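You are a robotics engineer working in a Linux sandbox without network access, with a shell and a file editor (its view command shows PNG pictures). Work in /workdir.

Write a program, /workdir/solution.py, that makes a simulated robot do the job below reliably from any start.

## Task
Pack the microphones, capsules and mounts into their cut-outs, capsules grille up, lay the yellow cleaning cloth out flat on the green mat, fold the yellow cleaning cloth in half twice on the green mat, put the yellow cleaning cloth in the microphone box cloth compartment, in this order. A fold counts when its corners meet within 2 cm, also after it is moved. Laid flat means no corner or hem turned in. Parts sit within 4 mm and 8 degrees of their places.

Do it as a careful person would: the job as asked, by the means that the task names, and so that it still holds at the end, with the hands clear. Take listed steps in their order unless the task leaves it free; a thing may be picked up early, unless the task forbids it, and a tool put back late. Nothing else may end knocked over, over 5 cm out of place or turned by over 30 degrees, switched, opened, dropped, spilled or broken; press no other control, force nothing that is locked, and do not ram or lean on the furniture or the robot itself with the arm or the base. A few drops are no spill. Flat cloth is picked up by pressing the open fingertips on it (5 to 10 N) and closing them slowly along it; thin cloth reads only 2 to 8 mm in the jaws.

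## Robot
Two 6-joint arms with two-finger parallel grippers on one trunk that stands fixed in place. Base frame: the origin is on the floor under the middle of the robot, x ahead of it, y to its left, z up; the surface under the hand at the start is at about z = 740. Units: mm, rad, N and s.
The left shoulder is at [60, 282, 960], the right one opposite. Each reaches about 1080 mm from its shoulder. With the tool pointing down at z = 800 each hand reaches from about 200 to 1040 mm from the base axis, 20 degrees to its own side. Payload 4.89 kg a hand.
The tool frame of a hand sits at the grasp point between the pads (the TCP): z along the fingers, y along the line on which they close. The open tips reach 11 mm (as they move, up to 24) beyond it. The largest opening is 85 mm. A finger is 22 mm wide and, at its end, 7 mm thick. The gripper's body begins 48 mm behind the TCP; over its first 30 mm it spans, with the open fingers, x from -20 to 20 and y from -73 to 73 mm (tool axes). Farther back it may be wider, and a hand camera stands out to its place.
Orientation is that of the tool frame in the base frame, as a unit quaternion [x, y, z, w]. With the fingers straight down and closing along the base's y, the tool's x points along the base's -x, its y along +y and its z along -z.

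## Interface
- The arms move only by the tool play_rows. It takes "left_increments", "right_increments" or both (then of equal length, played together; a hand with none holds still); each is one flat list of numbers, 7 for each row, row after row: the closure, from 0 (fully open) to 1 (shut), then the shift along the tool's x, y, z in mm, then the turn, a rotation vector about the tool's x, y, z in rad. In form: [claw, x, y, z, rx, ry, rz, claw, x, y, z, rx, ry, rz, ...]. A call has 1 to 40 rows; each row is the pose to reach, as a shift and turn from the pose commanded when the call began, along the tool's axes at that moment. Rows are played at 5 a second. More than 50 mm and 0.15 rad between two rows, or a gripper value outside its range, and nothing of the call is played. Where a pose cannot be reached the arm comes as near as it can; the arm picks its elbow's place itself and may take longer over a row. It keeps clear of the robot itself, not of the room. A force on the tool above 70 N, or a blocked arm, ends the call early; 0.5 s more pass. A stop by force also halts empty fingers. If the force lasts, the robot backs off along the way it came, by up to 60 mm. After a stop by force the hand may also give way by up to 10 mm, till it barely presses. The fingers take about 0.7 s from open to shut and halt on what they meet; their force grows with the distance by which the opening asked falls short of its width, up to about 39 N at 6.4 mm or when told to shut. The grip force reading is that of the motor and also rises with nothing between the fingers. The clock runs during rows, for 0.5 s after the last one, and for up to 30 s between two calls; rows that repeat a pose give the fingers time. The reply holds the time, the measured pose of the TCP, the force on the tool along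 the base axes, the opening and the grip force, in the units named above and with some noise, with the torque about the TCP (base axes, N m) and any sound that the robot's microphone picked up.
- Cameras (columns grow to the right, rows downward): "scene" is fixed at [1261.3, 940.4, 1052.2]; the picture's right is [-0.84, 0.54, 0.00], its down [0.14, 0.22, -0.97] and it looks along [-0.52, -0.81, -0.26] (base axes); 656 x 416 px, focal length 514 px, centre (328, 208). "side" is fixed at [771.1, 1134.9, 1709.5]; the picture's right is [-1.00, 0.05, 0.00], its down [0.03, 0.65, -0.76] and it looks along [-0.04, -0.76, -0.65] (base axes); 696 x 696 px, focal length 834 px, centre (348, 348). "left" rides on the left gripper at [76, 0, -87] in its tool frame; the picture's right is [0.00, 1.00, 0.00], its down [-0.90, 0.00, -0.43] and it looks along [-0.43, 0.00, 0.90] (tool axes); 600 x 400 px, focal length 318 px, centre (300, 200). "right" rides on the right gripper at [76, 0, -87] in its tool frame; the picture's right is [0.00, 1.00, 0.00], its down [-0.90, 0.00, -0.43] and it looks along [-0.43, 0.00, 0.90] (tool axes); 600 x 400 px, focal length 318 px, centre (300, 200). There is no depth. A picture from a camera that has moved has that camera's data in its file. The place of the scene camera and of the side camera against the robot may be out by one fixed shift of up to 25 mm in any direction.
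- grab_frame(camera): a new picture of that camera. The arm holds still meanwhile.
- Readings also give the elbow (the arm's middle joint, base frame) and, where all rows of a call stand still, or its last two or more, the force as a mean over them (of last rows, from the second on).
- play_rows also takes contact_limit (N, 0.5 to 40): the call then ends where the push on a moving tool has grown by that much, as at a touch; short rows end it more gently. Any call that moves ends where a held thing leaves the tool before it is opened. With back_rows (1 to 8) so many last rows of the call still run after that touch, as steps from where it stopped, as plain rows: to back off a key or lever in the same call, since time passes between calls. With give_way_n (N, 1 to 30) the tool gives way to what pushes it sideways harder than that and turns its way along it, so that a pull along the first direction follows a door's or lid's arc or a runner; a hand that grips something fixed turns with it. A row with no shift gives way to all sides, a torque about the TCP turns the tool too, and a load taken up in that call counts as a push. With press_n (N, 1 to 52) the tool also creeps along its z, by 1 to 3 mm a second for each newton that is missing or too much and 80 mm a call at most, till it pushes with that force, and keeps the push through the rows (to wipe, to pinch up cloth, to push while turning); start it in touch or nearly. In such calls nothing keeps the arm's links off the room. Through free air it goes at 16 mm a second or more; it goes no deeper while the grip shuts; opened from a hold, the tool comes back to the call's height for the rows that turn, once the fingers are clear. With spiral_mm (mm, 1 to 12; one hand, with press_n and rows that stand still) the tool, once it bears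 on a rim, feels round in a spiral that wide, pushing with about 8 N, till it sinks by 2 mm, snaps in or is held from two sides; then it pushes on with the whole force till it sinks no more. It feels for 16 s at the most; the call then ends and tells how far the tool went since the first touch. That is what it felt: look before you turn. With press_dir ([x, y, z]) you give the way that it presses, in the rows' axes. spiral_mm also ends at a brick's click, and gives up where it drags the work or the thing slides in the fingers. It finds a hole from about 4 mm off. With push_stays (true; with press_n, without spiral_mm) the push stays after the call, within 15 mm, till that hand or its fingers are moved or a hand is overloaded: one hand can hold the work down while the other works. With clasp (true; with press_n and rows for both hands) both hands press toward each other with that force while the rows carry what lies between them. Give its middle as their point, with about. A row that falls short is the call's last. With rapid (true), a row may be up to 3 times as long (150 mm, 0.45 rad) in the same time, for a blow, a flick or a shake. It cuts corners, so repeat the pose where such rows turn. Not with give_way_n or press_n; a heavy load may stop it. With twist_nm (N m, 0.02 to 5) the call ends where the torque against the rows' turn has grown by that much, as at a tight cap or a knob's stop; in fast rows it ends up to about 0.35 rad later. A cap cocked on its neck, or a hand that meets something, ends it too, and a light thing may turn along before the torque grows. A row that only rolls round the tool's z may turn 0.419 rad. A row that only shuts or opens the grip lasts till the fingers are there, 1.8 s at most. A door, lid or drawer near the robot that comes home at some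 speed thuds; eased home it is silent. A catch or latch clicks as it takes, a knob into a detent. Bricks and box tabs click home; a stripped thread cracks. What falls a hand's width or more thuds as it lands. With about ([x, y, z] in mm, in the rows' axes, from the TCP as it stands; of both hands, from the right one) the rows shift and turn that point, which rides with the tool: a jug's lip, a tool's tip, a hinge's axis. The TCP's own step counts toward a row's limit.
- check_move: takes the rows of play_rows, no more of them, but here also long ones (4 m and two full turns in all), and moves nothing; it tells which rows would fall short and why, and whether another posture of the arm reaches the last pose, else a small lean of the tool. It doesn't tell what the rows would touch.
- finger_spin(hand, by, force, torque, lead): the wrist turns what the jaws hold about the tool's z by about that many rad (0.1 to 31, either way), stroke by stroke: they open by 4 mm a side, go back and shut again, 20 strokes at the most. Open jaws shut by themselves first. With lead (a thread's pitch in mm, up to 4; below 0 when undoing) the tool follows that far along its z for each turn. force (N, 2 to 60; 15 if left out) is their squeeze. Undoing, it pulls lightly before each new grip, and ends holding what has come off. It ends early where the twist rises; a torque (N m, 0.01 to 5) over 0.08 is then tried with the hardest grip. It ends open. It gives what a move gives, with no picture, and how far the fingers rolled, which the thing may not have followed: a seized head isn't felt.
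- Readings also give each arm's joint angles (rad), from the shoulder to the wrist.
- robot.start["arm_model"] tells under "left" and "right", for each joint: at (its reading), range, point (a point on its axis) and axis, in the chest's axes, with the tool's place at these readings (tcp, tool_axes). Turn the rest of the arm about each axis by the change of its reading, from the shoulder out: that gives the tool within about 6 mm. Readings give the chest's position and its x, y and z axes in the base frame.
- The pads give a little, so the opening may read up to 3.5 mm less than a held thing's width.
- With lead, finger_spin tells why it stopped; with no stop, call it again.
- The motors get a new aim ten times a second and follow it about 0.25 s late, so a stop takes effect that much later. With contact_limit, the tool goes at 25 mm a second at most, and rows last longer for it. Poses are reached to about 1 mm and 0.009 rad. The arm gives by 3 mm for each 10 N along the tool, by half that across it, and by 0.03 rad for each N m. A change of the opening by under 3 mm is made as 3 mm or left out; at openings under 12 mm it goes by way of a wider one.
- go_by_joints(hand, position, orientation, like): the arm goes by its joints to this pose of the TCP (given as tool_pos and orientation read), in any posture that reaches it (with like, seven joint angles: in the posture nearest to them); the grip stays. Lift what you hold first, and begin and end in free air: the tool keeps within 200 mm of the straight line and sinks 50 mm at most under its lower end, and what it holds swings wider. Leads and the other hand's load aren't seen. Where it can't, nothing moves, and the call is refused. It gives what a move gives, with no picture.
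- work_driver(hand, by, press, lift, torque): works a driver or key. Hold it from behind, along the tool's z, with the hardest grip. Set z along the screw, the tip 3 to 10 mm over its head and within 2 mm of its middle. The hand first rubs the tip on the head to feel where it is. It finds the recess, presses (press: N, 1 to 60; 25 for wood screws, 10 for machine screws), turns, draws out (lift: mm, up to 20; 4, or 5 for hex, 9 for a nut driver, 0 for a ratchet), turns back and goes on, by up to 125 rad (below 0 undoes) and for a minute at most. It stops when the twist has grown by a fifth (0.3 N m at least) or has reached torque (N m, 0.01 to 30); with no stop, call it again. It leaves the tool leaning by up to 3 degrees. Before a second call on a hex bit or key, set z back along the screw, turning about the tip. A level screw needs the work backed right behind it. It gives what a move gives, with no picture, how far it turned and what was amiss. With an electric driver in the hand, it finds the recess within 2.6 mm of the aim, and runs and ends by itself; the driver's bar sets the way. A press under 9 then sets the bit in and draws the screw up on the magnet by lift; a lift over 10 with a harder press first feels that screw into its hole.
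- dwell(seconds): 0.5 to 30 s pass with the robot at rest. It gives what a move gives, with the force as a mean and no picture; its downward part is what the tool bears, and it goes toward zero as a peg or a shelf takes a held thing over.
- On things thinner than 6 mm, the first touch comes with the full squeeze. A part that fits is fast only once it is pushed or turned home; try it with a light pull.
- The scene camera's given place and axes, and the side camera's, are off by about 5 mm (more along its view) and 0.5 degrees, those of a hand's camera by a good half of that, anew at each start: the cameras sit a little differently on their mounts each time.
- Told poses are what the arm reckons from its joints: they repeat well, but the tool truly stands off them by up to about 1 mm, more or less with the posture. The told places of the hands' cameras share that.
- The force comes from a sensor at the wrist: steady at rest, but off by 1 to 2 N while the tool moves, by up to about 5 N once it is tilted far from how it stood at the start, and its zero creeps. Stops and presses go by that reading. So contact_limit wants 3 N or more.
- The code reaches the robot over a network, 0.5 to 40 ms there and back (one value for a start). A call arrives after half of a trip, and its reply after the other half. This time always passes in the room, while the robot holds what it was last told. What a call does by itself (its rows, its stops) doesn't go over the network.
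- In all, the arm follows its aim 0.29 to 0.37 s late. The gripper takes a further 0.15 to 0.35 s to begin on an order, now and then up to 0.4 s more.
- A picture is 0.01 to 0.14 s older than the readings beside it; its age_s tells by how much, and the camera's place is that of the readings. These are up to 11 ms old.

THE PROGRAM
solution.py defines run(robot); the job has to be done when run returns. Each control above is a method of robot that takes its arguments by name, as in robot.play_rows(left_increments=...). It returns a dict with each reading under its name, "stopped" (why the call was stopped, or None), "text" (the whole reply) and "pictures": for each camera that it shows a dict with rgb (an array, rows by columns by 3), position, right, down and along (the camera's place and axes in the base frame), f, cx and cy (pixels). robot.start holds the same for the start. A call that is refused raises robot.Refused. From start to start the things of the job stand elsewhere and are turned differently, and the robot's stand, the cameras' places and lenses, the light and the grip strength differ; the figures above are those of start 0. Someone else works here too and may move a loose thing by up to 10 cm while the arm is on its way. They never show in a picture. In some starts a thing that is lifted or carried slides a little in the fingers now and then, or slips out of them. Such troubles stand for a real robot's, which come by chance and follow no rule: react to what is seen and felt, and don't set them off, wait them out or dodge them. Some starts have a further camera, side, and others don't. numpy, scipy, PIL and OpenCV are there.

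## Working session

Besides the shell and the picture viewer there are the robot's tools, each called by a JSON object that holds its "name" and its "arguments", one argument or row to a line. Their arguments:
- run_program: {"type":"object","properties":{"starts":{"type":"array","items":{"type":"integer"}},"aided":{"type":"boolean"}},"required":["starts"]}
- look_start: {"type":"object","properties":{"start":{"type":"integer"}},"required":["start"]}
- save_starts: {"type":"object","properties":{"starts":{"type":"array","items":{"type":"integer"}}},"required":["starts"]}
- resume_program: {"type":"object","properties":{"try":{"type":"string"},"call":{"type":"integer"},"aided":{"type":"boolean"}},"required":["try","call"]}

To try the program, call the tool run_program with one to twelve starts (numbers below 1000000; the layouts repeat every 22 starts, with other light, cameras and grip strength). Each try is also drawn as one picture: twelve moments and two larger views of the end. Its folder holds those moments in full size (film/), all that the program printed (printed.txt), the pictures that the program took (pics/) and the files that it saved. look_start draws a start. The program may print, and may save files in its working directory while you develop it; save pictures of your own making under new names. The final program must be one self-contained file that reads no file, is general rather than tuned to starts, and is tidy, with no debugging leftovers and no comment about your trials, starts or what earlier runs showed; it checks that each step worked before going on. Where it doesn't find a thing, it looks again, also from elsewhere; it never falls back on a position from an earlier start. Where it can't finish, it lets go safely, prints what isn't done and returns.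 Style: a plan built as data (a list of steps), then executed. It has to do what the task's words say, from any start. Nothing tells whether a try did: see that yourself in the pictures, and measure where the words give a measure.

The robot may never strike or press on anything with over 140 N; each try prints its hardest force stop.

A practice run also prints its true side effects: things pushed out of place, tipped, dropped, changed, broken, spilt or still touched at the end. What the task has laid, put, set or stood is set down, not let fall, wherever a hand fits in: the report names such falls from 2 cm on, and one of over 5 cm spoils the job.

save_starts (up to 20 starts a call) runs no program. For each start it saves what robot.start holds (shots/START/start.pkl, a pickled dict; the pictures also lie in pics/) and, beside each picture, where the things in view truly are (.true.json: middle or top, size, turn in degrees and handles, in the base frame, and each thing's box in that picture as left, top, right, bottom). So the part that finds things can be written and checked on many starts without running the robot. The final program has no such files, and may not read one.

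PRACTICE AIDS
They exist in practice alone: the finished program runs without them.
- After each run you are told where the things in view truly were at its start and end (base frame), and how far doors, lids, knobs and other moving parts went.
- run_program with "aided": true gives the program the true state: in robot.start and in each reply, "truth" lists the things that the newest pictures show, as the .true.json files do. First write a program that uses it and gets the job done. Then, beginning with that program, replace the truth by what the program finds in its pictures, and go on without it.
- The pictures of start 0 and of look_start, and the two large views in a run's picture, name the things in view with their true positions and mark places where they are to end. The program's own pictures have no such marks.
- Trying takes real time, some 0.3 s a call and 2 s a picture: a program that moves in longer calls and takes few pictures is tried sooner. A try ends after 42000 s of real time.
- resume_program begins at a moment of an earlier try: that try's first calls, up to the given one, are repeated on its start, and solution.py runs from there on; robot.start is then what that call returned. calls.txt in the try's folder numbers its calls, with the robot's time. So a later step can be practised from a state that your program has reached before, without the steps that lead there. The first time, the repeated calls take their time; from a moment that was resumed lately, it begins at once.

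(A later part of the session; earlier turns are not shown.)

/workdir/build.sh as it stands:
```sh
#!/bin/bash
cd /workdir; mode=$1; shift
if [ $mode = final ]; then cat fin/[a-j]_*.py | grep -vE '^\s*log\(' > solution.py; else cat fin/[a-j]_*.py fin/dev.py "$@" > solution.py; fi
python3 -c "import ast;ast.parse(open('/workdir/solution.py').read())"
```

{"name": "run_program", "arguments": {
  "starts": [7702,7703,7705,7707,7709,7711,7713,7715,7716,7718,7720,7721],
  "aided": false
}}

```text
start 7702: the program ran to its end; ended at 1176 s after 472 calls; force stops 0; side effects: none; picture: runs/053_start7702/film.png
truly, at the start (base frame, mm): microphone box middle [745.0, 128.0, 754.0], turned -112.0 degrees; pencil microphone middle [810.0, 128.0, 758.0], turned -18.0 degrees; microphone capsule middle [769.0, 34.0, 762.0], turned 68.0 degrees; swivel mount middle [773.0, 176.0, 764.0], turned -26.0 degrees; pencil microphone middle [858.0, 101.0, 758.0], turned -25.0 degrees; microphone capsule middle [823.0, 12.0, 762.0], turned 68.0 degrees; swivel mount middle [741.0, 97.0, 764.0], turned -19.0 degrees; yellow cleaning cloth middle [1011.0, 600.0, 756.0], its own corners [[995.0, 486.0, 741.0], [1006.0, 575.0, 741.0], [1025.0, 709.0, 745.0], [958.0, 554.0, 741.0]], 27% lying open; green mat top [845.0, 350.0, 740.0], turned -135.0 degrees; microphone box cloth compartment top [803.0, 104.0, 748.0], turned -112.0 degrees; red jack plug middle [661.0, -234.0, 747.0], turned -135.0 degrees; red jack plug middle [687.0, -209.0, 747.0], turned -135.0 degrees; blue jack plug middle [637.0, -258.0, 747.0], turned -135.0 degrees; blue jack plug middle [612.0, -284.0, 747.0], turned -135.0 degrees; red jack lead middle [592.0, -140.0, 743.0];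 blue jack lead middle [543.0, -189.0, 743.0]
truly, at the end (base frame, mm): microphone box middle [742.0, 121.0, 754.0], turned -112.0 degrees; pencil microphone middle [641.0, 211.0, 759.0], turned 158.0 degrees; microphone capsule middle [607.0, 128.0, 762.0], turned 66.0 degrees; swivel mount middle [640.0, 65.0, 764.0], turned -112.0 degrees; pencil microphone middle [686.0, 192.0, 759.0], turned 158.0 degrees; microphone capsule middle [652.0, 108.0, 762.0], turned 64.0 degrees; swivel mount middle [585.0, 88.0, 764.0], turned -113.0 degrees; yellow cleaning cloth middle [801.0, 103.0, 751.0], its own corners [[715.0, 64.0, 762.0], [710.0, 67.0, 752.0], [709.0, 61.0, 750.0], [715.0, 60.0, 749.0]], 27% lying open; green mat top [845.0, 350.0, 740.0], turned -135.0 degrees; microphone box cloth compartment top [800.0, 97.0, 748.0], turned -112.0 degrees; blue jack plug middle [612.0, -284.0, 747.0], turned -135.0 degrees; blue jack lead middle [543.0, -189.0, 743.0]; blue jack plug middle [637.0, -258.0, 747.0], turned -135.0 degrees; red jack plug middle [661.0, -234.0, 747.0], turned -135.0 degrees; red jack lead middle [592.0, -140.0, 743.0]
[366 s] flatten
[516 s] fold_once
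[546 s] fold_again
fold it in half again: the cloth's sides and corners do not meet as they should
[595 s] flatten
[968 s] fold_once
[996 s] fold_again
[1080 s] stow
All steps are done.

start 7703: the program ran to its end; ended at 1096 s after 419 calls; force stops 0; side effects: none; picture: runs/053_start7703/film.png
truly, at the start (base frame, mm): microphone box middle [755.0, 47.0, 754.0], turned -127.0 degrees; pencil microphone middle [818.0, 31.0, 758.0], turned -33.0 degrees; microphone capsule middle [754.0, -51.0, 762.0], turned 53.0 degrees; swivel mount middle [794.0, 86.0, 764.0], turned -41.0 degrees; pencil microphone middle [857.0, -8.0, 758.0], turned -40.0 degrees; microphone capsule middle [801.0, -85.0, 762.0], turned 53.0 degrees; swivel mount middle [743.0, 18.0, 764.0], turned -34.0 degrees; yellow cleaning cloth middle [1059.0, 530.0, 758.0], its own corners [[1027.0, 411.0, 742.0], [1051.0, 503.0, 741.0], [1094.0, 639.0, 742.0], [991.0, 487.0, 741.0]], 28% lying open; green mat top [845.0, 350.0, 740.0], turned -135.0 degrees; microphone box cloth compartment top [805.0, 9.0, 748.0], turned -127.0 degrees; blue jack lead middle [543.0, -189.0, 743.0]; red jack lead middle [592.0, -140.0, 743.0]; blue jack plug middle [637.0, -258.0, 747.0], turned -135.0 degrees; red jack plug middle [661.0, -234.0, 747.0], turned -135.0 degrees; blue jack plug middle [612.0, -284.0, 747.0], turned -135.0 degrees; red jack plug middle [687.0, -209.0, 747.0], turned -135.0 degrees
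truly, at the end (base frame, mm): microphone box middle [753.0, 45.0, 754.0], turned -127.0 degrees; pencil microphone middle [676.0, 156.0, 759.0], turned 143.0 degrees; microphone capsule middle [622.0, 83.0, 762.0], turned 53.0 degrees; swivel mount middle [640.0, 15.0, 764.0], turned -127.0 degrees; pencil microphone middle [715.0, 127.0, 759.0], turned -37.0 degrees; microphone capsule middle [662.0, 54.0, 762.0], turned 50.0 degrees; swivel mount middle [592.0, 51.0, 764.0], turned -126.0 degrees; yellow cleaning cloth middle [803.0, 5.0, 751.0], its own corners [[707.0, -12.0, 758.0], [703.0, -13.0, 758.0], [705.0, -11.0, 753.0], [712.0, -16.0, 749.0]], 27% lying open; green mat top [845.0, 350.0, 740.0], turned -135.0 degrees; microphone box cloth compartment top [803.0, 7.0, 748.0], turned -127.0 degrees; blue jack plug middle [612.0, -284.0, 747.0], turned -135.0 degrees; blue jack lead middle [543.0, -189.0, 743.0]; blue jack plug middle [637.0, -258.0, 747.0], turned -135.0 degrees; red jack plug middle [661.0, -234.0, 747.0], turned -135.0 degrees; red jack lead middle [592.0, -140.0, 743.0]
[242 s] flatten
[917 s] fold_once
[946 s] fold_again
[1010 s] stow
All steps are done.

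start 7705: the program ran to its end; ended at 765 s after 325 calls; force stops 0; side effects: none; picture: runs/053_start7705/film.png
truly, at the start (base frame, mm): microphone box middle [740.0, 8.0, 754.0], turned 158.0 degrees; pencil microphone middle [741.0, -57.0, 758.0], turned -108.0 degrees; microphone capsule middle [646.0, -17.0, 762.0], turned -22.0 degrees; swivel mount middle [788.0, -20.0, 764.0], turned -116.0 degrees; pencil microphone middle [714.0, -106.0, 758.0], turned -115.0 degrees; microphone capsule middle [624.0, -70.0, 762.0], turned -22.0 degrees; swivel mount middle [710.0, 12.0, 764.0], turned -109.0 degrees; yellow cleaning cloth middle [1037.0, 557.0, 760.0], its own corners [[1020.0, 449.0, 741.0], [1027.0, 542.0, 741.0], [1038.0, 685.0, 742.0], [1020.0, 474.0, 766.0]], 24% lying open; green mat top [845.0, 279.0, 740.0], turned -135.0 degrees; microphone box cloth compartment top [717.0, -51.0, 748.0], turned 158.0 degrees; blue jack plug middle [612.0, -354.0, 747.0], turned -135.0 degrees; blue jack plug middle [637.0, -329.0, 747.0], turned -135.0 degrees; blue jack lead middle [543.0, -260.0, 743.0]; red jack plug middle [661.0, -305.0, 747.0], turned -135.0 degrees; red jack lead middle [592.0, -211.0, 743.0]; red jack plug middle [687.0, -279.0, 747.0], turned -135.0 degrees
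truly, at the end (base frame, mm): microphone box middle [739.0, 9.0, 754.0], turned 158.0 degrees; pencil microphone middle [828.0, 112.0, 759.0], turned 68.0 degrees; microphone capsule middle [744.0, 146.0, 762.0], turned 1.0 degrees; swivel mount middle [682.0, 110.0, 764.0], turned -22.0 degrees; pencil microphone middle [809.0, 66.0, 758.0], turned 68.0 degrees; microphone capsule middle [726.0, 99.0, 762.0], turned 12.0 degrees; swivel mount middle [704.0, 165.0, 764.0], turned -22.0 degrees; yellow cleaning cloth middle [715.0, -53.0, 751.0], its own corners [[674.0, 38.0, 751.0], [674.0, 34.0, 752.0], [674.0, 36.0, 749.0], [672.0, 36.0, 751.0]], 26% lying open; green mat top [845.0, 279.0, 740.0], turned -135.0 degrees; microphone box cloth compartment top [716.0, -50.0, 748.0], turned 158.0 degrees; blue jack lead middle [543.0, -260.0, 743.0]; blue jack plug middle [612.0, -354.0, 747.0], turned -135.0 degrees; blue jack plug middle [637.0, -329.0, 747.0], turned -135.0 degrees; red jack lead middle [592.0, -211.0, 743.0]; red jack plug middle [661.0, -305.0, 747.0], turned -135.0 degrees; red jack plug middle [687.0, -279.0, 747.0], turned -135.0 degrees
[246 s] flatten
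[369 s] fold_once
fold the cloth in half: the cloth's sides and corners do not meet as they should
[401 s] flatten
[574 s] fold_once
[605 s] fold_again
[670 s] stow
All steps are done.

start 7707: the program ran to its end; ended at 1134 s after 456 calls; force stops 0; side effects: none; picture: runs/053_start7707/film.png
truly, at the start (base frame, mm): microphone box middle [682.0, 124.0, 754.0], turned 166.0 degrees; pencil microphone middle [692.0, 59.0, 758.0], turned -100.0 degrees; microphone capsule middle [593.0, 86.0, 762.0], turned -14.0 degrees; swivel mount middle [734.0, 103.0, 764.0], turned -108.0 degrees; pencil microphone middle [672.0, 8.0, 758.0], turned -107.0 degrees; microphone capsule middle [579.0, 30.0, 762.0], turned -14.0 degrees; swivel mount middle [651.0, 123.0, 764.0], turned -101.0 degrees; yellow cleaning cloth middle [990.0, 506.0, 758.0], its own corners [[968.0, 396.0, 741.0], [997.0, 490.0, 741.0], [990.0, 632.0, 741.0], [924.0, 453.0, 743.0]], 28% lying open; green mat top [845.0, 279.0, 740.0], turned -135.0 degrees; microphone box cloth compartment top [667.0, 62.0, 748.0], turned 166.0 degrees; red jack plug middle [687.0, -279.0, 747.0], turned -135.0 degrees; red jack plug middle [661.0, -305.0, 747.0], turned -135.0 degrees; blue jack plug middle [637.0, -329.0, 747.0], turned -135.0 degrees; blue jack plug middle [612.0, -354.0, 747.0], turned -135.0 degrees; red jack lead middle [592.0, -211.0, 743.0]; blue jack lead middle [543.0, -260.0, 743.0]
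truly, at the end (base frame, mm): microphone box middle [682.0, 126.0, 754.0], turned 166.0 degrees; pencil microphone middle [755.0, 242.0, 758.0], turned 76.0 degrees; microphone capsule middle [667.0, 262.0, 762.0], turned 10.0 degrees; swivel mount middle [610.0, 218.0, 764.0], turned -14.0 degrees; pencil microphone middle [743.0, 192.0, 758.0], turned -104.0 degrees; microphone capsule middle [655.0, 214.0, 762.0], turned 15.0 degrees; swivel mount middle [625.0, 277.0, 764.0], turned -14.0 degrees; yellow cleaning cloth middle [670.0, 60.0, 751.0], its own corners [[623.0, 143.0, 757.0], [620.0, 145.0, 750.0], [621.0, 144.0, 753.0], [621.0, 146.0, 753.0]], 27% lying open; green mat top [845.0, 279.0, 740.0], turned -135.0 degrees; microphone box cloth compartment top [667.0, 65.0, 748.0], turned 166.0 degrees; blue jack lead middle [543.0, -260.0, 743.0]; blue jack plug middle [612.0, -354.0, 747.0], turned -135.0 degrees; blue jack plug middle [637.0, -329.0, 747.0], turned -135.0 degrees; red jack lead middle [592.0, -211.0, 743.0]; red jack plug middle [661.0, -305.0, 747.0], turned -135.0 degrees; red jack plug middle [687.0, -279.0, 747.0], turned -135.0 degrees
[260 s] flatten
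[578 s] fold_once
[612 s] fold_again
fold it in half again: the cloth's sides and corners do not meet as they should
[707 s] flatten
[948 s] fold_once
[978 s] fold_again
[1041 s] stow
All steps are done.

start 7709: the program crashed; ended at 1274 s after 484 calls; force stops 0; side effects: mic cloth is still touched; picture: runs/053_start7709/film.png
truly, at the start (base frame, mm): microphone box middle [711.0, 95.0, 754.0], turned -84.0 degrees; pencil microphone middle [768.0, 126.0, 758.0], turned 10.0 degrees; microphone capsule middle [778.0, 24.0, 762.0], turned 96.0 degrees; swivel mount middle [713.0, 150.0, 764.0], turned 2.0 degrees; pencil microphone middle [824.0, 125.0, 758.0], turned 3.0 degrees; microphone capsule middle [835.0, 30.0, 762.0], turned 96.0 degrees; swivel mount middle [723.0, 66.0, 764.0], turned 9.0 degrees; yellow cleaning cloth middle [1052.0, 570.0, 757.0], its own corners [[1026.0, 457.0, 741.0], [1041.0, 556.0, 741.0], [1074.0, 698.0, 743.0], [984.0, 510.0, 741.0]], 28% lying open; green mat top [845.0, 350.0, 740.0], turned -135.0 degrees; microphone box cloth compartment top [774.0, 102.0, 748.0], turned -84.0 degrees; blue jack lead middle [543.0, -189.0, 743.0]; red jack lead middle [592.0, -140.0, 743.0]; blue jack plug middle [637.0, -258.0, 747.0], turned -135.0 degrees; blue jack plug middle [612.0, -284.0, 747.0], turned -135.0 degrees; red jack plug middle [661.0, -234.0, 747.0], turned -135.0 degrees; red jack plug middle [687.0, -209.0, 747.0], turned -135.0 degrees
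truly, at the end (base frame, mm): microphone box middle [571.0, 103.0, 754.0], turned -134.0 degrees; pencil microphone middle [511.0, 225.0, 758.0], turned 135.0 degrees; microphone capsule middle [447.0, 159.0, 762.0], turned 41.0 degrees; swivel mount middle [455.0, 87.0, 764.0], turned -134.0 degrees; pencil microphone middle [545.0, 189.0, 759.0], turned 136.0 degrees; microphone capsule middle [482.0, 124.0, 762.0], turned 41.0 degrees; swivel mount middle [412.0, 129.0, 764.0], turned -134.0 degrees; yellow cleaning cloth middle [859.0, 256.0, 980.0], its own corners [[921.0, 366.0, 856.0], [915.0, 334.0, 1053.0], [752.0, 234.0, 1078.0], [745.0, 251.0, 860.0]], 21% lying open; green mat top [845.0, 350.0, 740.0], turned -135.0 degrees; microphone box cloth compartment top [617.0, 59.0, 748.0], turned -134.0 degrees
[266 s] flatten
[745 s] fold_once
[781 s] fold_again
turn its corners to the front: the cloth's sides and corners do not meet as they should
[847 s] flatten
[1134 s] fold_once
fold the cloth in half: the cloth's sides and corners do not meet as they should
[1166 s] flatten
Traceback (most recent call last):
  File "solution.py", line 2198, in run
    _whole(Timed())
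    ~~~~~~^^^^^^^^^
  File "solution.py", line 2162, in run
    undone = [name for plan in (make_plan(scene, packer, flattener, folder), tidying) for name in execute(plan, failures, let_go)]
                                                                                                  ~~~~~~~^^^^^^^^^^^^^^^^^^^^^^^^
  File "solution.py", line 2136, in execute
    step.action()
    ~~~~~~~~~~~^^
  File "solution.py", line 2193, in step
    return plain(*arguments)
  File "solution.py", line 1627, in flatten
    if not any(move() for _, move in sorted(moves, key=lambda entry: -entry[0])[:40]):
           ~~~^^^^^^^^^^^^^^^^^^^^^^^^^^^^^^^^^^^^^^^^^^^^^^^^^^^^^^^^^^^^^^^^^^^^^^^
  File "solution.py", line 1627, in <genexpr>
    if not any(move() for _, move in sorted(moves, key=lambda entry: -entry[0])[:40]):
               ~~~~^^
  File "solution.py", line 1781, in spread
    self.rig.move(step=4, options={"contact_limit": 3}, left=[(courses(holds, SIDE - 45)["left"][0],)])
    ~~~~~~~~~~~~~^^^^^^^^^^^^^^^^^^^^^^^^^^^^^^^^^^^^^^^^^^^^^^^^^^^^^^^^^^^^^^^^^^^^^^^^^^^^^^^^^^^^^^
  File "solution.py", line 234, in move
    return self.play({hand: own + own[-1:] * hold for hand, own in rows.items()}, **(options or {}))
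           ~~~~~~~~~^^^^^^^^^^^^^^^^^^^^^^^^^^^^^^^^^^^^^^^^^^^^^^^^^^^^^^^^^^^^^^^^^^^^^^^^^^^^^^^^
  File "solution.py", line 214, in play
    self.reply = self.robot.play_rows(**increments, **options)
                 ~~~~~~~~~~~~~~~~~~~~^^^^^^^^^^^^^^^^^^^^^^^^^
  File "solution.py", line 2182, in call
    raise SystemError("cut off: the working time is over")
SystemError: cut off: the working time is over

start 7711: the program crashed; ended at 1226 s after 441 calls; force stops 0; side effects: mic cloth is still touched; picture: runs/053_start7711/film.png
truly, at the start (base frame, mm): microphone box middle [742.0, 89.0, 754.0], turned 92.0 degrees; pencil microphone middle [683.0, 62.0, 758.0], turned -174.0 degrees; microphone capsule middle [682.0, 165.0, 762.0], turned -88.0 degrees; swivel mount middle [736.0, 34.0, 764.0], turned 178.0 degrees; pencil microphone middle [628.0, 68.0, 758.0], turned 179.0 degrees; microphone capsule middle [624.0, 163.0, 762.0], turned -88.0 degrees; swivel mount middle [733.0, 119.0, 764.0], turned -175.0 degrees; yellow cleaning cloth middle [1020.0, 593.0, 758.0], its own corners [[1004.0, 479.0, 741.0], [1013.0, 571.0, 741.0], [1046.0, 690.0, 745.0], [975.0, 542.0, 753.0]], 24% lying open; green mat top [845.0, 350.0, 740.0], turned -135.0 degrees; microphone box cloth compartment top [679.0, 87.0, 748.0], turned 92.0 degrees; red jack plug middle [687.0, -209.0, 747.0], turned -135.0 degrees; red jack plug middle [661.0, -234.0, 747.0], turned -135.0 degrees; blue jack plug middle [637.0, -258.0, 747.0], turned -135.0 degrees; blue jack plug middle [612.0, -284.0, 747.0], turned -135.0 degrees; red jack lead middle [592.0, -140.0, 743.0]; blue jack lead middle [543.0, -189.0, 743.0]
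truly, at the end (base frame, mm): microphone box middle [661.0, 29.0, 754.0], turned 47.0 degrees; pencil microphone middle [723.0, -90.0, 759.0], turned -43.0 degrees; microphone capsule middle [786.0, -25.0, 762.0], turned -129.0 degrees; swivel mount middle [777.0, 46.0, 764.0], turned -133.0 degrees; pencil microphone middle [687.0, -55.0, 759.0], turned -43.0 degrees; microphone capsule middle [750.0, 9.0, 762.0], turned -132.0 degrees; swivel mount middle [820.0, 4.0, 764.0], turned -134.0 degrees; yellow cleaning cloth middle [817.0, 333.0, 743.0], its own corners [[978.0, 309.0, 757.0], [853.0, 161.0, 745.0], [615.0, 312.0, 741.0], [811.0, 531.0, 741.0]], 85% lying open; green mat top [845.0, 350.0, 740.0], turned -135.0 degrees; microphone box cloth compartment top [615.0, 72.0, 748.0], turned 47.0 degrees; red jack lead middle [592.0, -140.0, 743.0]; red t-shirt middle [1288.0, 575.0, 784.0], its own corners (two of the hem, then the upper outer ends) [[1360.0, 515.0, 744.0], [1267.0, 570.0, 742.0], [1435.0, 609.0, 752.0], [1294.0, 485.0, 741.0]], the middle of its top edge [1232.0, 676.0, 744.0], 12% lying open; red jack plug middle [687.0, -209.0, 747.0], turned -135.0 degrees; red jack plug middle [661.0, -234.0, 747.0], turned -135.0 degrees

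  File "solution.py", line 2198, in run
    _whole(Timed())
    ~~~~~~^^^^^^^^^
  File "solution.py", line 2162, in run
    undone = [name for plan in (make_plan(scene, packer, flattener, folder), tidying) for name in execute(plan, failures, let_go)]
                                                                                                  ~~~~~~~^^^^^^^^^^^^^^^^^^^^^^^^
  File "solution.py", line 2136, in execute
    step.action()
    ~~~~~~~~~~~^^
  File "solution.py", line 2193, in step
    return plain(*arguments)
  File "solution.py", line 1627, in flatten
    if not any(move() for _, move in sorted(moves, key=lambda entry: -entry[0])[:40]):
           ~~~^^^^^^^^^^^^^^^^^^^^^^^^^^^^^^^^^^^^^^^^^^^^^^^^^^^^^^^^^^^^^^^^^^^^^^^
  File "solution.py", line 1627, in <genexpr>
    if not any(move() for _, move in sorted(moves, key=lambda entry: -entry[0])[:40]):
               ~~~~^^
  File "solution.py", line 1787, in spread
    elif self.carry(grips, {hand: own[1:-1] for hand, own in taut.items()}, 30.0) and self.touch_down(grips, taut, way):
                                                                                      ~~~~~~~~~~~~~~~^^^^^^^^^^^^^^^^^^
  File "solution.py", line 1798, in touch_down
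    return self.carry(grips, {hand: course[-1:] for hand, course in courses.items()}, 10.0)
           ~~~~~~~~~~^^^^^^^^^^^^^^^^^^^^^^^^^^^^^^^^^^^^^^^^^^^^^^^^^^^^^^^^^^^^^^^^^^^^^^
  File "solution.py", line 1529, in carry
    return self.follow({hand: [self.low(hand, point, grips[hand].last_axes) for point in course]
           ~~~~~~~~~~~^^^^^^^^^^^^^^^^^^^^^^^^^^^^^^^^^^^^^^^^^^^^^^^^^^^^^^^^^^^^^^^^^^^^^^^^^^
                        for hand, course in courses.items()}, step)
                        ^^^^^^^^^^^^^^^^^^^^^^^^^^^^^^^^^^^^^^^^^^^
  File "solution.py", line 1515, in follow
    stopped = self.rig.move(step=step, hold=1, **ways)
  File "solution.py", line 234, in move
    return self.play({hand: own + own[-1:] * hold for hand, own in rows.items()}, **(options or {}))
           ~~~~~~~~~^^^^^^^^^^^^^^^^^^^^^^^^^^^^^^^^^^^^^^^^^^^^^^^^^^^^^^^^^^^^^^^^^^^^^^^^^^^^^^^^
  File "solution.py", line 214, in play
    self.reply = self.robot.play_rows(**increments, **options)
                 ~~~~~~~~~~~~~~~~~~~~^^^^^^^^^^^^^^^^^^^^^^^^^
  File "solution.py", line 2182, in call
    raise SystemError("cut off: the working time is over")
SystemError: cut off: the working time is over

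start 7713: the program ran to its end; ended at 895 s after 384 calls; force stops 0; side effects: none; picture: runs/053_start7713/film.png
truly, at the start (base frame, mm): microphone box middle [672.0, 49.0, 754.0], turned 48.0 degrees; pencil microphone middle [611.0, 70.0, 758.0], turned 142.0 degrees; microphone capsule middle [680.0, 146.0, 762.0], turned -132.0 degrees; swivel mount middle [630.0, 13.0, 764.0], turned 134.0 degrees; pencil microphone middle [574.0, 112.0, 758.0], turned 135.0 degrees; microphone capsule middle [637.0, 184.0, 762.0], turned -132.0 degrees; swivel mount middle [686.0, 77.0, 764.0], turned 141.0 degrees; yellow cleaning cloth middle [1011.0, 580.0, 756.0], its own corners [[988.0, 459.0, 741.0], [1006.0, 558.0, 741.0], [1023.0, 698.0, 743.0], [950.0, 531.0, 742.0]], 27% lying open; green mat top [845.0, 350.0, 740.0], turned -135.0 degrees; microphone box cloth compartment top [625.0, 91.0, 748.0], turned 48.0 degrees; red jack plug middle [661.0, -234.0, 747.0], turned -135.0 degrees; red jack plug middle [687.0, -209.0, 747.0], turned -135.0 degrees; blue jack plug middle [637.0, -258.0, 747.0], turned -135.0 degrees; blue jack plug middle [612.0, -284.0, 747.0], turned -135.0 degrees; red jack lead middle [592.0, -140.0, 743.0]; blue jack lead middle [543.0, -189.0, 743.0]
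truly, at the end (base frame, mm): microphone box middle [671.0, 48.0, 754.0], turned 48.0 degrees; pencil microphone middle [736.0, -72.0, 758.0], turned 137.0 degrees; microphone capsule middle [797.0, -4.0, 762.0], turned -131.0 degrees; swivel mount middle [831.0, 27.0, 764.0], turned 48.0 degrees; pencil microphone middle [700.0, -38.0, 758.0], turned 138.0 degrees; microphone capsule middle [761.0, 30.0, 762.0], turned -131.0 degrees; swivel mount middle [786.0, 67.0, 764.0], turned 48.0 degrees; yellow cleaning cloth middle [620.0, 92.0, 750.0], its own corners [[524.0, 95.0, 749.0], [523.0, 94.0, 756.0], [520.0, 95.0, 758.0], [524.0, 92.0, 761.0]], 26% lying open; green mat top [845.0, 350.0, 740.0], turned -135.0 degrees; microphone box cloth compartment top [624.0, 89.0, 748.0], turned 48.0 degrees; blue jack plug middle [612.0, -284.0, 747.0], turned -135.0 degrees; blue jack lead middle [543.0, -189.0, 743.0]; blue jack plug middle [637.0, -258.0, 747.0], turned -135.0 degrees; red jack plug middle [661.0, -234.0, 747.0], turned -135.0 degrees; red jack lead middle [592.0, -140.0, 743.0]
[332 s] flatten
[715 s] fold_once
[744 s] fold_again
[807 s] stow
All steps are done.

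start 7715: the program crashed; ended at 1192 s after 468 calls; force stops 0; side effects: mic cloth is still touched; picture: runs/053_start7715/film.png
truly, at the start (base frame, mm): microphone box middle [493.0, -83.0, 754.0], turned 63.0 degrees; pencil microphone middle [428.0, -77.0, 758.0], turned 157.0 degrees; microphone capsule middle [478.0, 13.0, 762.0], turned -117.0 degrees; swivel mount middle [461.0, -128.0, 764.0], turned 149.0 degrees; pencil microphone middle [383.0, -46.0, 758.0], turned 150.0 degrees; microphone capsule middle [426.0, 40.0, 762.0], turned -117.0 degrees; swivel mount middle [500.0, -52.0, 764.0], turned 156.0 degrees; yellow cleaning cloth middle [384.0, 493.0, 759.0], its own corners [[451.0, 400.0, 741.0], [400.0, 480.0, 740.0], [359.0, 604.0, 744.0], [359.0, 414.0, 743.0]], 26% lying open; green mat top [400.0, 195.0, 740.0], turned -90.0 degrees; microphone box cloth compartment top [437.0, -54.0, 748.0], turned 63.0 degrees; red jack lead middle [568.0, -330.0, 743.0]; blue jack lead middle [568.0, -400.0, 743.0]; red jack plug middle [683.0, -312.0, 747.0], turned -90.0 degrees; red jack plug middle [683.0, -348.0, 747.0], turned -90.0 degrees; blue jack plug middle [683.0, -382.0, 747.0], turned -90.0 degrees; blue jack plug middle [683.0, -418.0, 747.0], turned -90.0 degrees
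truly, at the end (base frame, mm): microphone box middle [509.0, -166.0, 754.0], turned 92.0 degrees; pencil microphone middle [639.0, -204.0, 759.0], turned 2.0 degrees; microphone capsule middle [634.0, -114.0, 762.0], turned -81.0 degrees; swivel mount middle [577.0, -72.0, 764.0], turned -88.0 degrees; pencil microphone middle [589.0, -208.0, 759.0], turned -178.0 degrees; microphone capsule middle [584.0, -116.0, 762.0], turned -84.0 degrees; swivel mount middle [637.0, -70.0, 764.0], turned -88.0 degrees; yellow cleaning cloth middle [507.0, 68.0, 748.0], its own corners [[584.0, 17.0, 751.0], [394.0, 65.0, 742.0], [588.0, 38.0, 753.0], [489.0, 68.0, 750.0]], 32% lying open; green mat top [400.0, 195.0, 740.0], turned -90.0 degrees; microphone box cloth compartment top [446.0, -168.0, 748.0], turned 92.0 degrees; patching board middle [750.0, 125.0, 559.0], turned -90.0 degrees; red jack lead middle [568.0, -330.0, 743.0]; purple jack lead middle [703.0, -240.0, 567.0]
[248 s] flatten
Traceback (most recent call last):
  File "solution.py", line 2198, in run
    _whole(Timed())
    ~~~~~~^^^^^^^^^
  File "solution.py", line 2162, in run
    undone = [name for plan in (make_plan(scene, packer, flattener, folder), tidying) for name in execute(plan, failures, let_go)]
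                                                                                                  ~~~~~~~^^^^^^^^^^^^^^^^^^^^^^^^
  File "solution.py", line 2136, in execute
    step.action()
    ~~~~~~~~~~~^^
  File "solution.py", line 2193, in step
    return plain(*arguments)
  File "solution.py", line 1627, in flatten
    if not any(move() for _, move in sorted(moves, key=lambda entry: -entry[0])[:40]):
           ~~~^^^^^^^^^^^^^^^^^^^^^^^^^^^^^^^^^^^^^^^^^^^^^^^^^^^^^^^^^^^^^^^^^^^^^^^
  File "solution.py", line 1627, in <genexpr>
    if not any(move() for _, move in sorted(moves, key=lambda entry: -entry[0])[:40]):
               ~~~~^^
  File "solution.py", line 1779, in spread
    if not (self.pinch(grips) and self.hoist(grips, {hand: own[0] for hand, own in courses(holds, span).items()}, 100.0, 35.0)):
            ~~~~~~~~~~^^^^^^^
  File "solution.py", line 1491, in pinch
    self.shut(missing)
    ~~~~~~~~~^^^^^^^^^
  File "solution.py", line 1473, in shut
    self.rig.move(**{hand: [(None, None, 0.0)] for hand in hands})
    ~~~~~~~~~~~~~^^^^^^^^^^^^^^^^^^^^^^^^^^^^^^^^^^^^^^^^^^^^^^^^^
  File "solution.py", line 234, in move
    return self.play({hand: own + own[-1:] * hold for hand, own in rows.items()}, **(options or {}))
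           ~~~~~~~~~^^^^^^^^^^^^^^^^^^^^^^^^^^^^^^^^^^^^^^^^^^^^^^^^^^^^^^^^^^^^^^^^^^^^^^^^^^^^^^^^
  File "solution.py", line 214, in play
    self.reply = self.robot.play_rows(**increments, **options)
                 ~~~~~~~~~~~~~~~~~~~~^^^^^^^^^^^^^^^^^^^^^^^^^
  File "solution.py", line 2182, in call
    raise SystemError("cut off: the working time is over")
SystemError: cut off: the working time is over

start 7716: the program ran to its end; ended at 683 s after 297 calls; force stops 0; side effects: none; picture: runs/053_start7716/film.png
truly, at the start (base frame, mm): microphone box middle [693.0, 41.0, 754.0], turned 42.0 degrees; pencil microphone middle [634.0, 68.0, 758.0], turned 136.0 degrees; microphone capsule middle [711.0, 136.0, 762.0], turned -138.0 degrees; swivel mount middle [647.0, 10.0, 764.0], turned 128.0 degrees; pencil microphone middle [602.0, 114.0, 758.0], turned 129.0 degrees; microphone capsule middle [672.0, 179.0, 762.0], turned -138.0 degrees; swivel mount middle [709.0, 67.0, 764.0], turned 135.0 degrees; yellow cleaning cloth middle [1038.0, 513.0, 758.0], its own corners [[1013.0, 401.0, 741.0], [1032.0, 494.0, 741.0], [1055.0, 653.0, 741.0], [994.0, 442.0, 759.0]], 26% lying open; green mat top [845.0, 279.0, 740.0], turned -135.0 degrees; microphone box cloth compartment top [650.0, 87.0, 748.0], turned 42.0 degrees; red jack lead middle [592.0, -211.0, 743.0]; blue jack lead middle [543.0, -260.0, 743.0]; red jack plug middle [661.0, -305.0, 747.0], turned -135.0 degrees; red jack plug middle [687.0, -279.0, 747.0], turned -135.0 degrees; blue jack plug middle [637.0, -329.0, 747.0], turned -135.0 degrees; blue jack plug middle [612.0, -354.0, 747.0], turned -135.0 degrees
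truly, at the end (base frame, mm): microphone box middle [691.0, 37.0, 754.0], turned 42.0 degrees; pencil microphone middle [743.0, -88.0, 758.0], turned -48.0 degrees; microphone capsule middle [811.0, -27.0, 762.0], turned -137.0 degrees; swivel mount middle [808.0, 46.0, 764.0], turned 42.0 degrees; pencil microphone middle [711.0, -50.0, 758.0], turned 131.0 degrees; microphone capsule middle [779.0, 11.0, 762.0], turned -137.0 degrees; swivel mount middle [848.0, 0.0, 764.0], turned 41.0 degrees; yellow cleaning cloth middle [644.0, 92.0, 751.0], its own corners [[549.0, 96.0, 756.0], [547.0, 96.0, 749.0], [545.0, 96.0, 754.0], [545.0, 99.0, 754.0]], 26% lying open; green mat top [845.0, 279.0, 740.0], turned -135.0 degrees; microphone box cloth compartment top [649.0, 84.0, 748.0], turned 42.0 degrees; blue jack lead middle [543.0, -260.0, 743.0]; blue jack plug middle [612.0, -354.0, 747.0], turned -135.0 degrees; blue jack plug middle [637.0, -329.0, 747.0], turned -135.0 degrees; red jack lead middle [592.0, -211.0, 743.0]; red jack plug middle [661.0, -305.0, 747.0], turned -135.0 degrees; red jack plug middle [687.0, -279.0, 747.0], turned -135.0 degrees
[255 s] flatten
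[500 s] fold_once
[531 s] fold_again
[596 s] stow
All steps are done.

start 7718: the program ran to its end; ended at 1332 s after 566 calls; force stops 0; side effects: none; picture: runs/053_start7718/film.png
truly, at the start (base frame, mm): microphone box middle [706.0, 7.0, 754.0], turned -137.0 degrees; pencil microphone middle [765.0, -20.0, 758.0], turned -43.0 degrees; microphone capsule middle [688.0, -88.0, 762.0], turned 43.0 degrees; swivel mount middle [752.0, 39.0, 764.0], turned -51.0 degrees; pencil microphone middle [797.0, -65.0, 758.0], turned -50.0 degrees; microphone capsule middle [727.0, -131.0, 762.0], turned 43.0 degrees; swivel mount middle [689.0, -19.0, 764.0], turned -44.0 degrees; yellow cleaning cloth middle [1020.0, 576.0, 759.0], its own corners [[992.0, 458.0, 741.0], [1022.0, 558.0, 741.0], [1013.0, 700.0, 741.0], [962.0, 521.0, 741.0]], 26% lying open; green mat top [845.0, 350.0, 740.0], turned -135.0 degrees; microphone box cloth compartment top [749.0, -39.0, 748.0], turned -137.0 degrees; blue jack plug middle [612.0, -284.0, 747.0], turned -135.0 degrees; blue jack plug middle [637.0, -258.0, 747.0], turned -135.0 degrees; red jack plug middle [661.0, -234.0, 747.0], turned -135.0 degrees; red jack plug middle [687.0, -209.0, 747.0], turned -135.0 degrees; blue jack lead middle [543.0, -189.0, 743.0]; red jack lead middle [592.0, -140.0, 743.0]
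truly, at the end (base frame, mm): microphone box middle [705.0, 6.0, 754.0], turned -137.0 degrees; pencil microphone middle [651.0, 130.0, 758.0], turned 133.0 degrees; microphone capsule middle [585.0, 70.0, 762.0], turned 44.0 degrees; swivel mount middle [589.0, -1.0, 764.0], turned -137.0 degrees; pencil microphone middle [684.0, 94.0, 758.0], turned -47.0 degrees; microphone capsule middle [618.0, 32.0, 762.0], turned 44.0 degrees; swivel mount middle [549.0, 42.0, 764.0], turned -137.0 degrees; yellow cleaning cloth middle [754.0, -40.0, 751.0], its own corners [[660.0, -40.0, 752.0], [653.0, -37.0, 754.0], [657.0, -41.0, 761.0], [657.0, -37.0, 751.0]], 26% lying open; green mat top [845.0, 350.0, 740.0], turned -135.0 degrees; microphone box cloth compartment top [748.0, -40.0, 748.0], turned -137.0 degrees; blue jack plug middle [612.0, -284.0, 747.0], turned -135.0 degrees; blue jack lead middle [543.0, -189.0, 743.0]; blue jack plug middle [637.0, -258.0, 747.0], turned -135.0 degrees; red jack plug middle [661.0, -234.0, 747.0], turned -135.0 degrees; red jack lead middle [592.0, -140.0, 743.0]
[391 s] flatten
[1144 s] fold_once
[1173 s] fold_again
[1241 s] stow
All steps are done.

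start 7720: the program ran to its end; ended at 635 s after 283 calls; force stops 0; side effects: none; picture: runs/053_start7720/film.png
truly, at the start (base frame, mm): microphone box middle [693.0, -89.0, 754.0], turned 36.0 degrees; pencil microphone middle [637.0, -56.0, 758.0], turned 130.0 degrees; microphone capsule middle [721.0, 4.0, 762.0], turned -144.0 degrees; swivel mount middle [644.0, -115.0, 764.0], turned 123.0 degrees; pencil microphone middle [610.0, -7.0, 758.0], turned 123.0 degrees; microphone capsule middle [687.0, 51.0, 762.0], turned -144.0 degrees; swivel mount middle [712.0, -65.0, 764.0], turned 129.0 degrees; yellow cleaning cloth middle [1009.0, 423.0, 759.0], its own corners [[995.0, 308.0, 741.0], [1008.0, 403.0, 741.0], [1040.0, 544.0, 742.0], [948.0, 371.0, 741.0]], 25% lying open; green mat top [845.0, 209.0, 740.0], turned -135.0 degrees; microphone box cloth compartment top [655.0, -38.0, 748.0], turned 36.0 degrees; blue jack lead middle [543.0, -331.0, 743.0]; red jack lead middle [592.0, -281.0, 743.0]; blue jack plug middle [637.0, -400.0, 747.0], turned -135.0 degrees; red jack plug middle [661.0, -375.0, 747.0], turned -135.0 degrees; blue jack plug middle [612.0, -425.0, 747.0], turned -135.0 degrees; red jack plug middle [687.0, -350.0, 747.0], turned -135.0 degrees
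truly, at the end (base frame, mm): microphone box middle [692.0, -90.0, 754.0], turned 38.0 degrees; pencil microphone middle [736.0, -219.0, 759.0], turned -52.0 degrees; microphone capsule middle [807.0, -164.0, 762.0], turned -144.0 degrees; swivel mount middle [808.0, -92.0, 764.0], turned 37.0 degrees; pencil microphone middle [704.0, -180.0, 758.0], turned 127.0 degrees; microphone capsule middle [777.0, -124.0, 762.0], turned -143.0 degrees; swivel mount middle [845.0, -141.0, 764.0], turned 38.0 degrees; yellow cleaning cloth middle [647.0, -35.0, 750.0], its own corners [[551.0, -24.0, 751.0], [549.0, -24.0, 753.0], [550.0, -26.0, 754.0], [550.0, -26.0, 749.0]], 27% lying open; green mat top [845.0, 209.0, 740.0], turned -135.0 degrees; microphone box cloth compartment top [653.0, -41.0, 748.0], turned 38.0 degrees; blue jack lead middle [543.0, -331.0, 743.0]; blue jack plug middle [612.0, -425.0, 747.0], turned -135.0 degrees; red jack lead middle [592.0, -281.0, 743.0]; blue jack plug middle [637.0, -400.0, 747.0], turned -135.0 degrees; red jack plug middle [661.0, -375.0, 747.0], turned -135.0 degrees; red jack plug middle [687.0, -350.0, 747.0], turned -135.0 degrees
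[272 s] flatten
[457 s] fold_once
[486 s] fold_again
[553 s] stow
All steps are done.

start 7721: the program crashed; ended at 1288 s after 498 calls; force stops 0; side effects: mic cloth is still touched; picture: runs/053_start7721/film.png
truly, at the start (base frame, mm): microphone box middle [704.0, 50.0, 754.0], turned -168.0 degrees; pencil microphone middle [740.0, -4.0, 758.0], turned -74.0 degrees; microphone capsule middle [639.0, -23.0, 762.0], turned 12.0 degrees; swivel mount middle [759.0, 53.0, 764.0], turned -82.0 degrees; pencil microphone middle [745.0, -59.0, 758.0], turned -81.0 degrees; microphone capsule middle [651.0, -79.0, 762.0], turned 12.0 degrees; swivel mount middle [676.0, 36.0, 764.0], turned -75.0 degrees; yellow cleaning cloth middle [1043.0, 539.0, 758.0], its own corners [[1024.0, 431.0, 741.0], [1033.0, 511.0, 741.0], [1089.0, 642.0, 741.0], [959.0, 508.0, 741.0]], 27% lying open; green mat top [845.0, 279.0, 740.0], turned -135.0 degrees; microphone box cloth compartment top [716.0, -12.0, 748.0], turned -168.0 degrees; red jack plug middle [661.0, -305.0, 747.0], turned -135.0 degrees; blue jack plug middle [637.0, -329.0, 747.0], turned -135.0 degrees; red jack plug middle [687.0, -279.0, 747.0], turned -135.0 degrees; blue jack plug middle [612.0, -354.0, 747.0], turned -135.0 degrees; red jack lead middle [592.0, -211.0, 743.0]; blue jack lead middle [543.0, -260.0, 743.0]
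truly, at the end (base frame, mm): microphone box middle [587.0, 20.0, 754.0], turned -133.0 degrees; pencil microphone middle [523.0, 140.0, 759.0], turned 137.0 degrees; microphone capsule middle [462.0, 73.0, 762.0], turned 71.0 degrees; swivel mount middle [472.0, 3.0, 764.0], turned -132.0 degrees; pencil microphone middle [562.0, 106.0, 759.0], turned 137.0 degrees; microphone capsule middle [499.0, 39.0, 762.0], turned 76.0 degrees; swivel mount middle [428.0, 44.0, 764.0], turned 48.0 degrees; yellow cleaning cloth middle [860.0, 216.0, 750.0], its own corners [[758.0, 294.0, 741.0], [791.0, 289.0, 758.0], [798.0, 72.0, 742.0], [942.0, 238.0, 741.0]], 36% lying open; green mat top [845.0, 279.0, 740.0], turned -135.0 degrees; microphone box cloth compartment top [634.0, -23.0, 748.0], turned -133.0 degrees; red jack lead middle [592.0, -211.0, 743.0]; red jack plug middle [687.0, -279.0, 747.0], turned -135.0 degrees; red jack plug middle [661.0, -305.0, 747.0], turned -135.0 degrees
[318 s] flatten
Traceback (most recent call last):
  File "solution.py", line 2198, in run
    _whole(Timed())
    ~~~~~~^^^^^^^^^
  File "solution.py", line 2162, in run
    undone = [name for plan in (make_plan(scene, packer, flattener, folder), tidying) for name in execute(plan, failures, let_go)]
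                                                                                                  ~~~~~~~^^^^^^^^^^^^^^^^^^^^^^^^
  File "solution.py", line 2136, in execute
    step.action()
    ~~~~~~~~~~~^^
  File "solution.py", line 2193, in step
    return plain(*arguments)
  File "solution.py", line 1627, in flatten
    if not any(move() for _, move in sorted(moves, key=lambda entry: -entry[0])[:40]):
           ~~~^^^^^^^^^^^^^^^^^^^^^^^^^^^^^^^^^^^^^^^^^^^^^^^^^^^^^^^^^^^^^^^^^^^^^^^
  File "solution.py", line 1627, in <genexpr>
    if not any(move() for _, move in sorted(moves, key=lambda entry: -entry[0])[:40]):
               ~~~~^^
  File "solution.py", line 1779, in spread
    if not (self.pinch(grips) and self.hoist(grips, {hand: own[0] for hand, own in courses(holds, span).items()}, 100.0, 35.0)):
            ~~~~~~~~~~^^^^^^^
  File "solution.py", line 1490, in pinch
    rig.play(rows, press_n=8 + attempt)
    ~~~~~~~~^^^^^^^^^^^^^^^^^^^^^^^^^^^
  File "solution.py", line 214, in play
    self.reply = self.robot.play_rows(**increments, **options)
                 ~~~~~~~~~~~~~~~~~~~~^^^^^^^^^^^^^^^^^^^^^^^^^
  File "solution.py", line 2182, in call
    raise SystemError("cut off: the working time is over")
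SystemError: cut off: the working time is over
```

```bash
cd /workdir; ./build.sh final; cmp solution.py old/final_D.py && echo "same as tried file, less the cut-off"; head -c $(stat -c%s solution.py) runs/053_start7702/solution.py | cmp - solution.py && echo "prefix matches run 053"; grep -nE "^\s*log\(|truth|pickle|SystemError|Practice|practice" solution.py; tail -n 4 solution.py
python3 - <<'E'
import numpy as np
# box (x,y,turn), parts (x,y,turn) in order mic,cap,mount,mic,cap,mount, cloth corners
D={7702:((742,121,-112),[(641,211,158),(607,128,66),(640,65,-112),(686,192,158),(652,108,64),(585,88,-113)],[[715,64,762],[710,67,752],[709,61,750],[715,60,749]]),
7703:((753,45,-127),[(676,156,143),(622,83,53),(640,15,-127),(715,127,-37),(662,54,50),(592,51,-126)],[[707,-12,758],[703,-13,758],[705,-11,753],[712,-16,749]]),
7705:((739,9,158),[(828,112,68),(744,146,1),(682,110,-22),(809,66,68),(726,99,12),(704,165,-22)],[[674,38,751],[674,34,752],[674,36,749],[672,36,751]]),
7707:((682,126,166),[(755,242,76),(667,262,10),(610,218,-14),(743,192,-104),(655,214,15),(625,277,-14)],[[623,143,757],[620,145,750],[621,144,753],[621,146,753]]),
7713:((671,48,48),[(736,-72,137),(797,-4,-131),(831,27,48),(700,-38,138),(761,30,-131),(786,67,48)],[[524,95,749],[523,94,756],[520,95,758],[524,92,761]]),
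7716:((691,37,42),[(743,-88,-48),(811,-27,-137),(808,46,42),(711,-50,131),(779,11,-137),(848,0,41)],[[549,96,756],[547,96,749],[545,96,754],[545,99,754]]),
7718:((705,6,-137),[(651,130,133),(585,70,44),(589,-1,-137),(684,94,-47),(618,32,44),(549,42,-137)],[[660,-40,752],[653,-37,754],[657,-41,761],[657,-37,751]]),
7720:((692,-90,38),[(736,-219,-52),(807,-164,-144),(808,-92,37),(704,-180,127),(777,-124,-143),(845,-141,38)],[[551,-24,751],[549,-24,753],[550,-26,754],[550,-26,749]])}
for s,(b,P,c) in D.items():
    a=np.radians(b[2]);R=np.array([[np.cos(a),np.sin(a)],[-np.sin(a),np.cos(a)]]);c=np.array(c,float)
    L=[(R@(np.array(p[:2])-b[:2])).round().astype(int).tolist() for p in P]
    ang=[((P[i][2]-b[2]+45)%90-45) for i in (0,3,2,5)]
    print(s,'spread',np.linalg.norm(c[:,None]-c,axis=2).max().round(),sorted(L),ang)
E
for d in runs/053_*; do echo "== $d: $(grep -vE '^\[|^ |Traceback' $d/printed.txt | tr '\n' ';' | cut -c1-400)"; done; cat runs/053_start7711/printed.txt | head -12
python3 - <<'E'
import cv2,numpy as np,glob
ims=[]
for s in (7702,7703,7705,7707,7709,7711,7713,7715,7716,7718,7720,7721):
    f=sorted(glob.glob(f'/workdir/runs/053_start{s}/pics/*.png'))[-1]
    im=cv2.resize(cv2.imread(f),(450,300)); cv2.putText(im,str(s),(8,28),0,0.9,(255,255,255),2); ims.append(im)
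cv2.imwrite('/tmp/ends.png',np.vstack([np.hstack(ims[i:i+4]) for i in (0,4,8)]))
E
```

```text
same as tried file, less the cut-off
prefix matches run 053
               Step("clear the hands", lambda: scene.go("left", *scene.rest_pose("left")))]
    failures = (Halt, robot.Refused, ValueError, IndexError, cv2.error)       # the last three from shapes that can't be fitted
    undone = [name for plan in (make_plan(scene, packer, flattener, folder), tidying) for name in execute(plan, failures, let_go)]
    print("Not done: " + "; ".join(undone) if undone else "All steps are done.")
7702 spread 14.0 [[-46, -127], [-45, -79], [44, -128], [46, -79], [89, -133], [90, -74]] [0, 0, 0, -1]
7703 spread 13.0 [[-43, -80], [-42, -128], [48, -127], [48, -78], [92, -132], [92, -72]] [0, 0, 0, 1]
7705 spread 4.0 [[-44, -129], [-44, -79], [46, -79], [47, -129], [91, -132], [91, -72]] [0, 0, 0, 0]
7707 spread 8.0 [[-43, -130], [-43, -79], [47, -128], [47, -79], [92, -133], [92, -72]] [0, 0, 0, 0]
7713 spread 12.0 [[-46, -129], [-45, -79], [46, -128], [47, -79], [91, -133], [91, -73]] [-1, 0, 0, 0]
7716 spread 7.0 [[-45, -128], [-43, -78], [46, -128], [48, -78], [92, -133], [93, -72]] [0, -1, 0, -1]
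7718 spread 11.0 [[-45, -128], [-45, -79], [44, -129], [46, -78], [90, -133], [90, -74]] [0, 0, 0, 0]
7720 spread 5.0 [[-46, -78], [-45, -129], [45, -129], [46, -79], [89, -134], [90, -73]] [0, -1, -1, 0]
== runs/053_start7702: fold it in half again: the cloth's sides and corners do not meet as they should;All steps are done.;
== runs/053_start7703: All steps are done.;
== runs/053_start7705: fold the cloth in half: the cloth's sides and corners do not meet as they should;All steps are done.;
== runs/053_start7707: fold it in half again: the cloth's sides and corners do not meet as they should;All steps are done.;
== runs/053_start7709: turn its corners to the front: the cloth's sides and corners do not meet as they should;fold the cloth in half: the cloth's sides and corners do not meet as they should;SystemError: cut off: the working time is over;
== runs/053_start7711: SystemError: cut off: the working time is over;
== runs/053_start7713: All steps are done.;
== runs/053_start7715: SystemError: cut off: the working time is over;
== runs/053_start7716: All steps are done.;
== runs/053_start7718: All steps are done.;
== runs/053_start7720: All steps are done.;
== runs/053_start7721: SystemError: cut off: the working time is over;
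[276 s] flatten
Traceback (most recent call last):
  File "solution.py", line 2198, in run
    _whole(Timed())
    ~~~~~~^^^^^^^^^
  File "solution.py", line 2162, in run
    undone = [name for plan in (make_plan(scene, packer, flattener, folder), tidying) for name in execute(plan, failures, let_go)]
                                                                                                  ~~~~~~~^^^^^^^^^^^^^^^^^^^^^^^^
```

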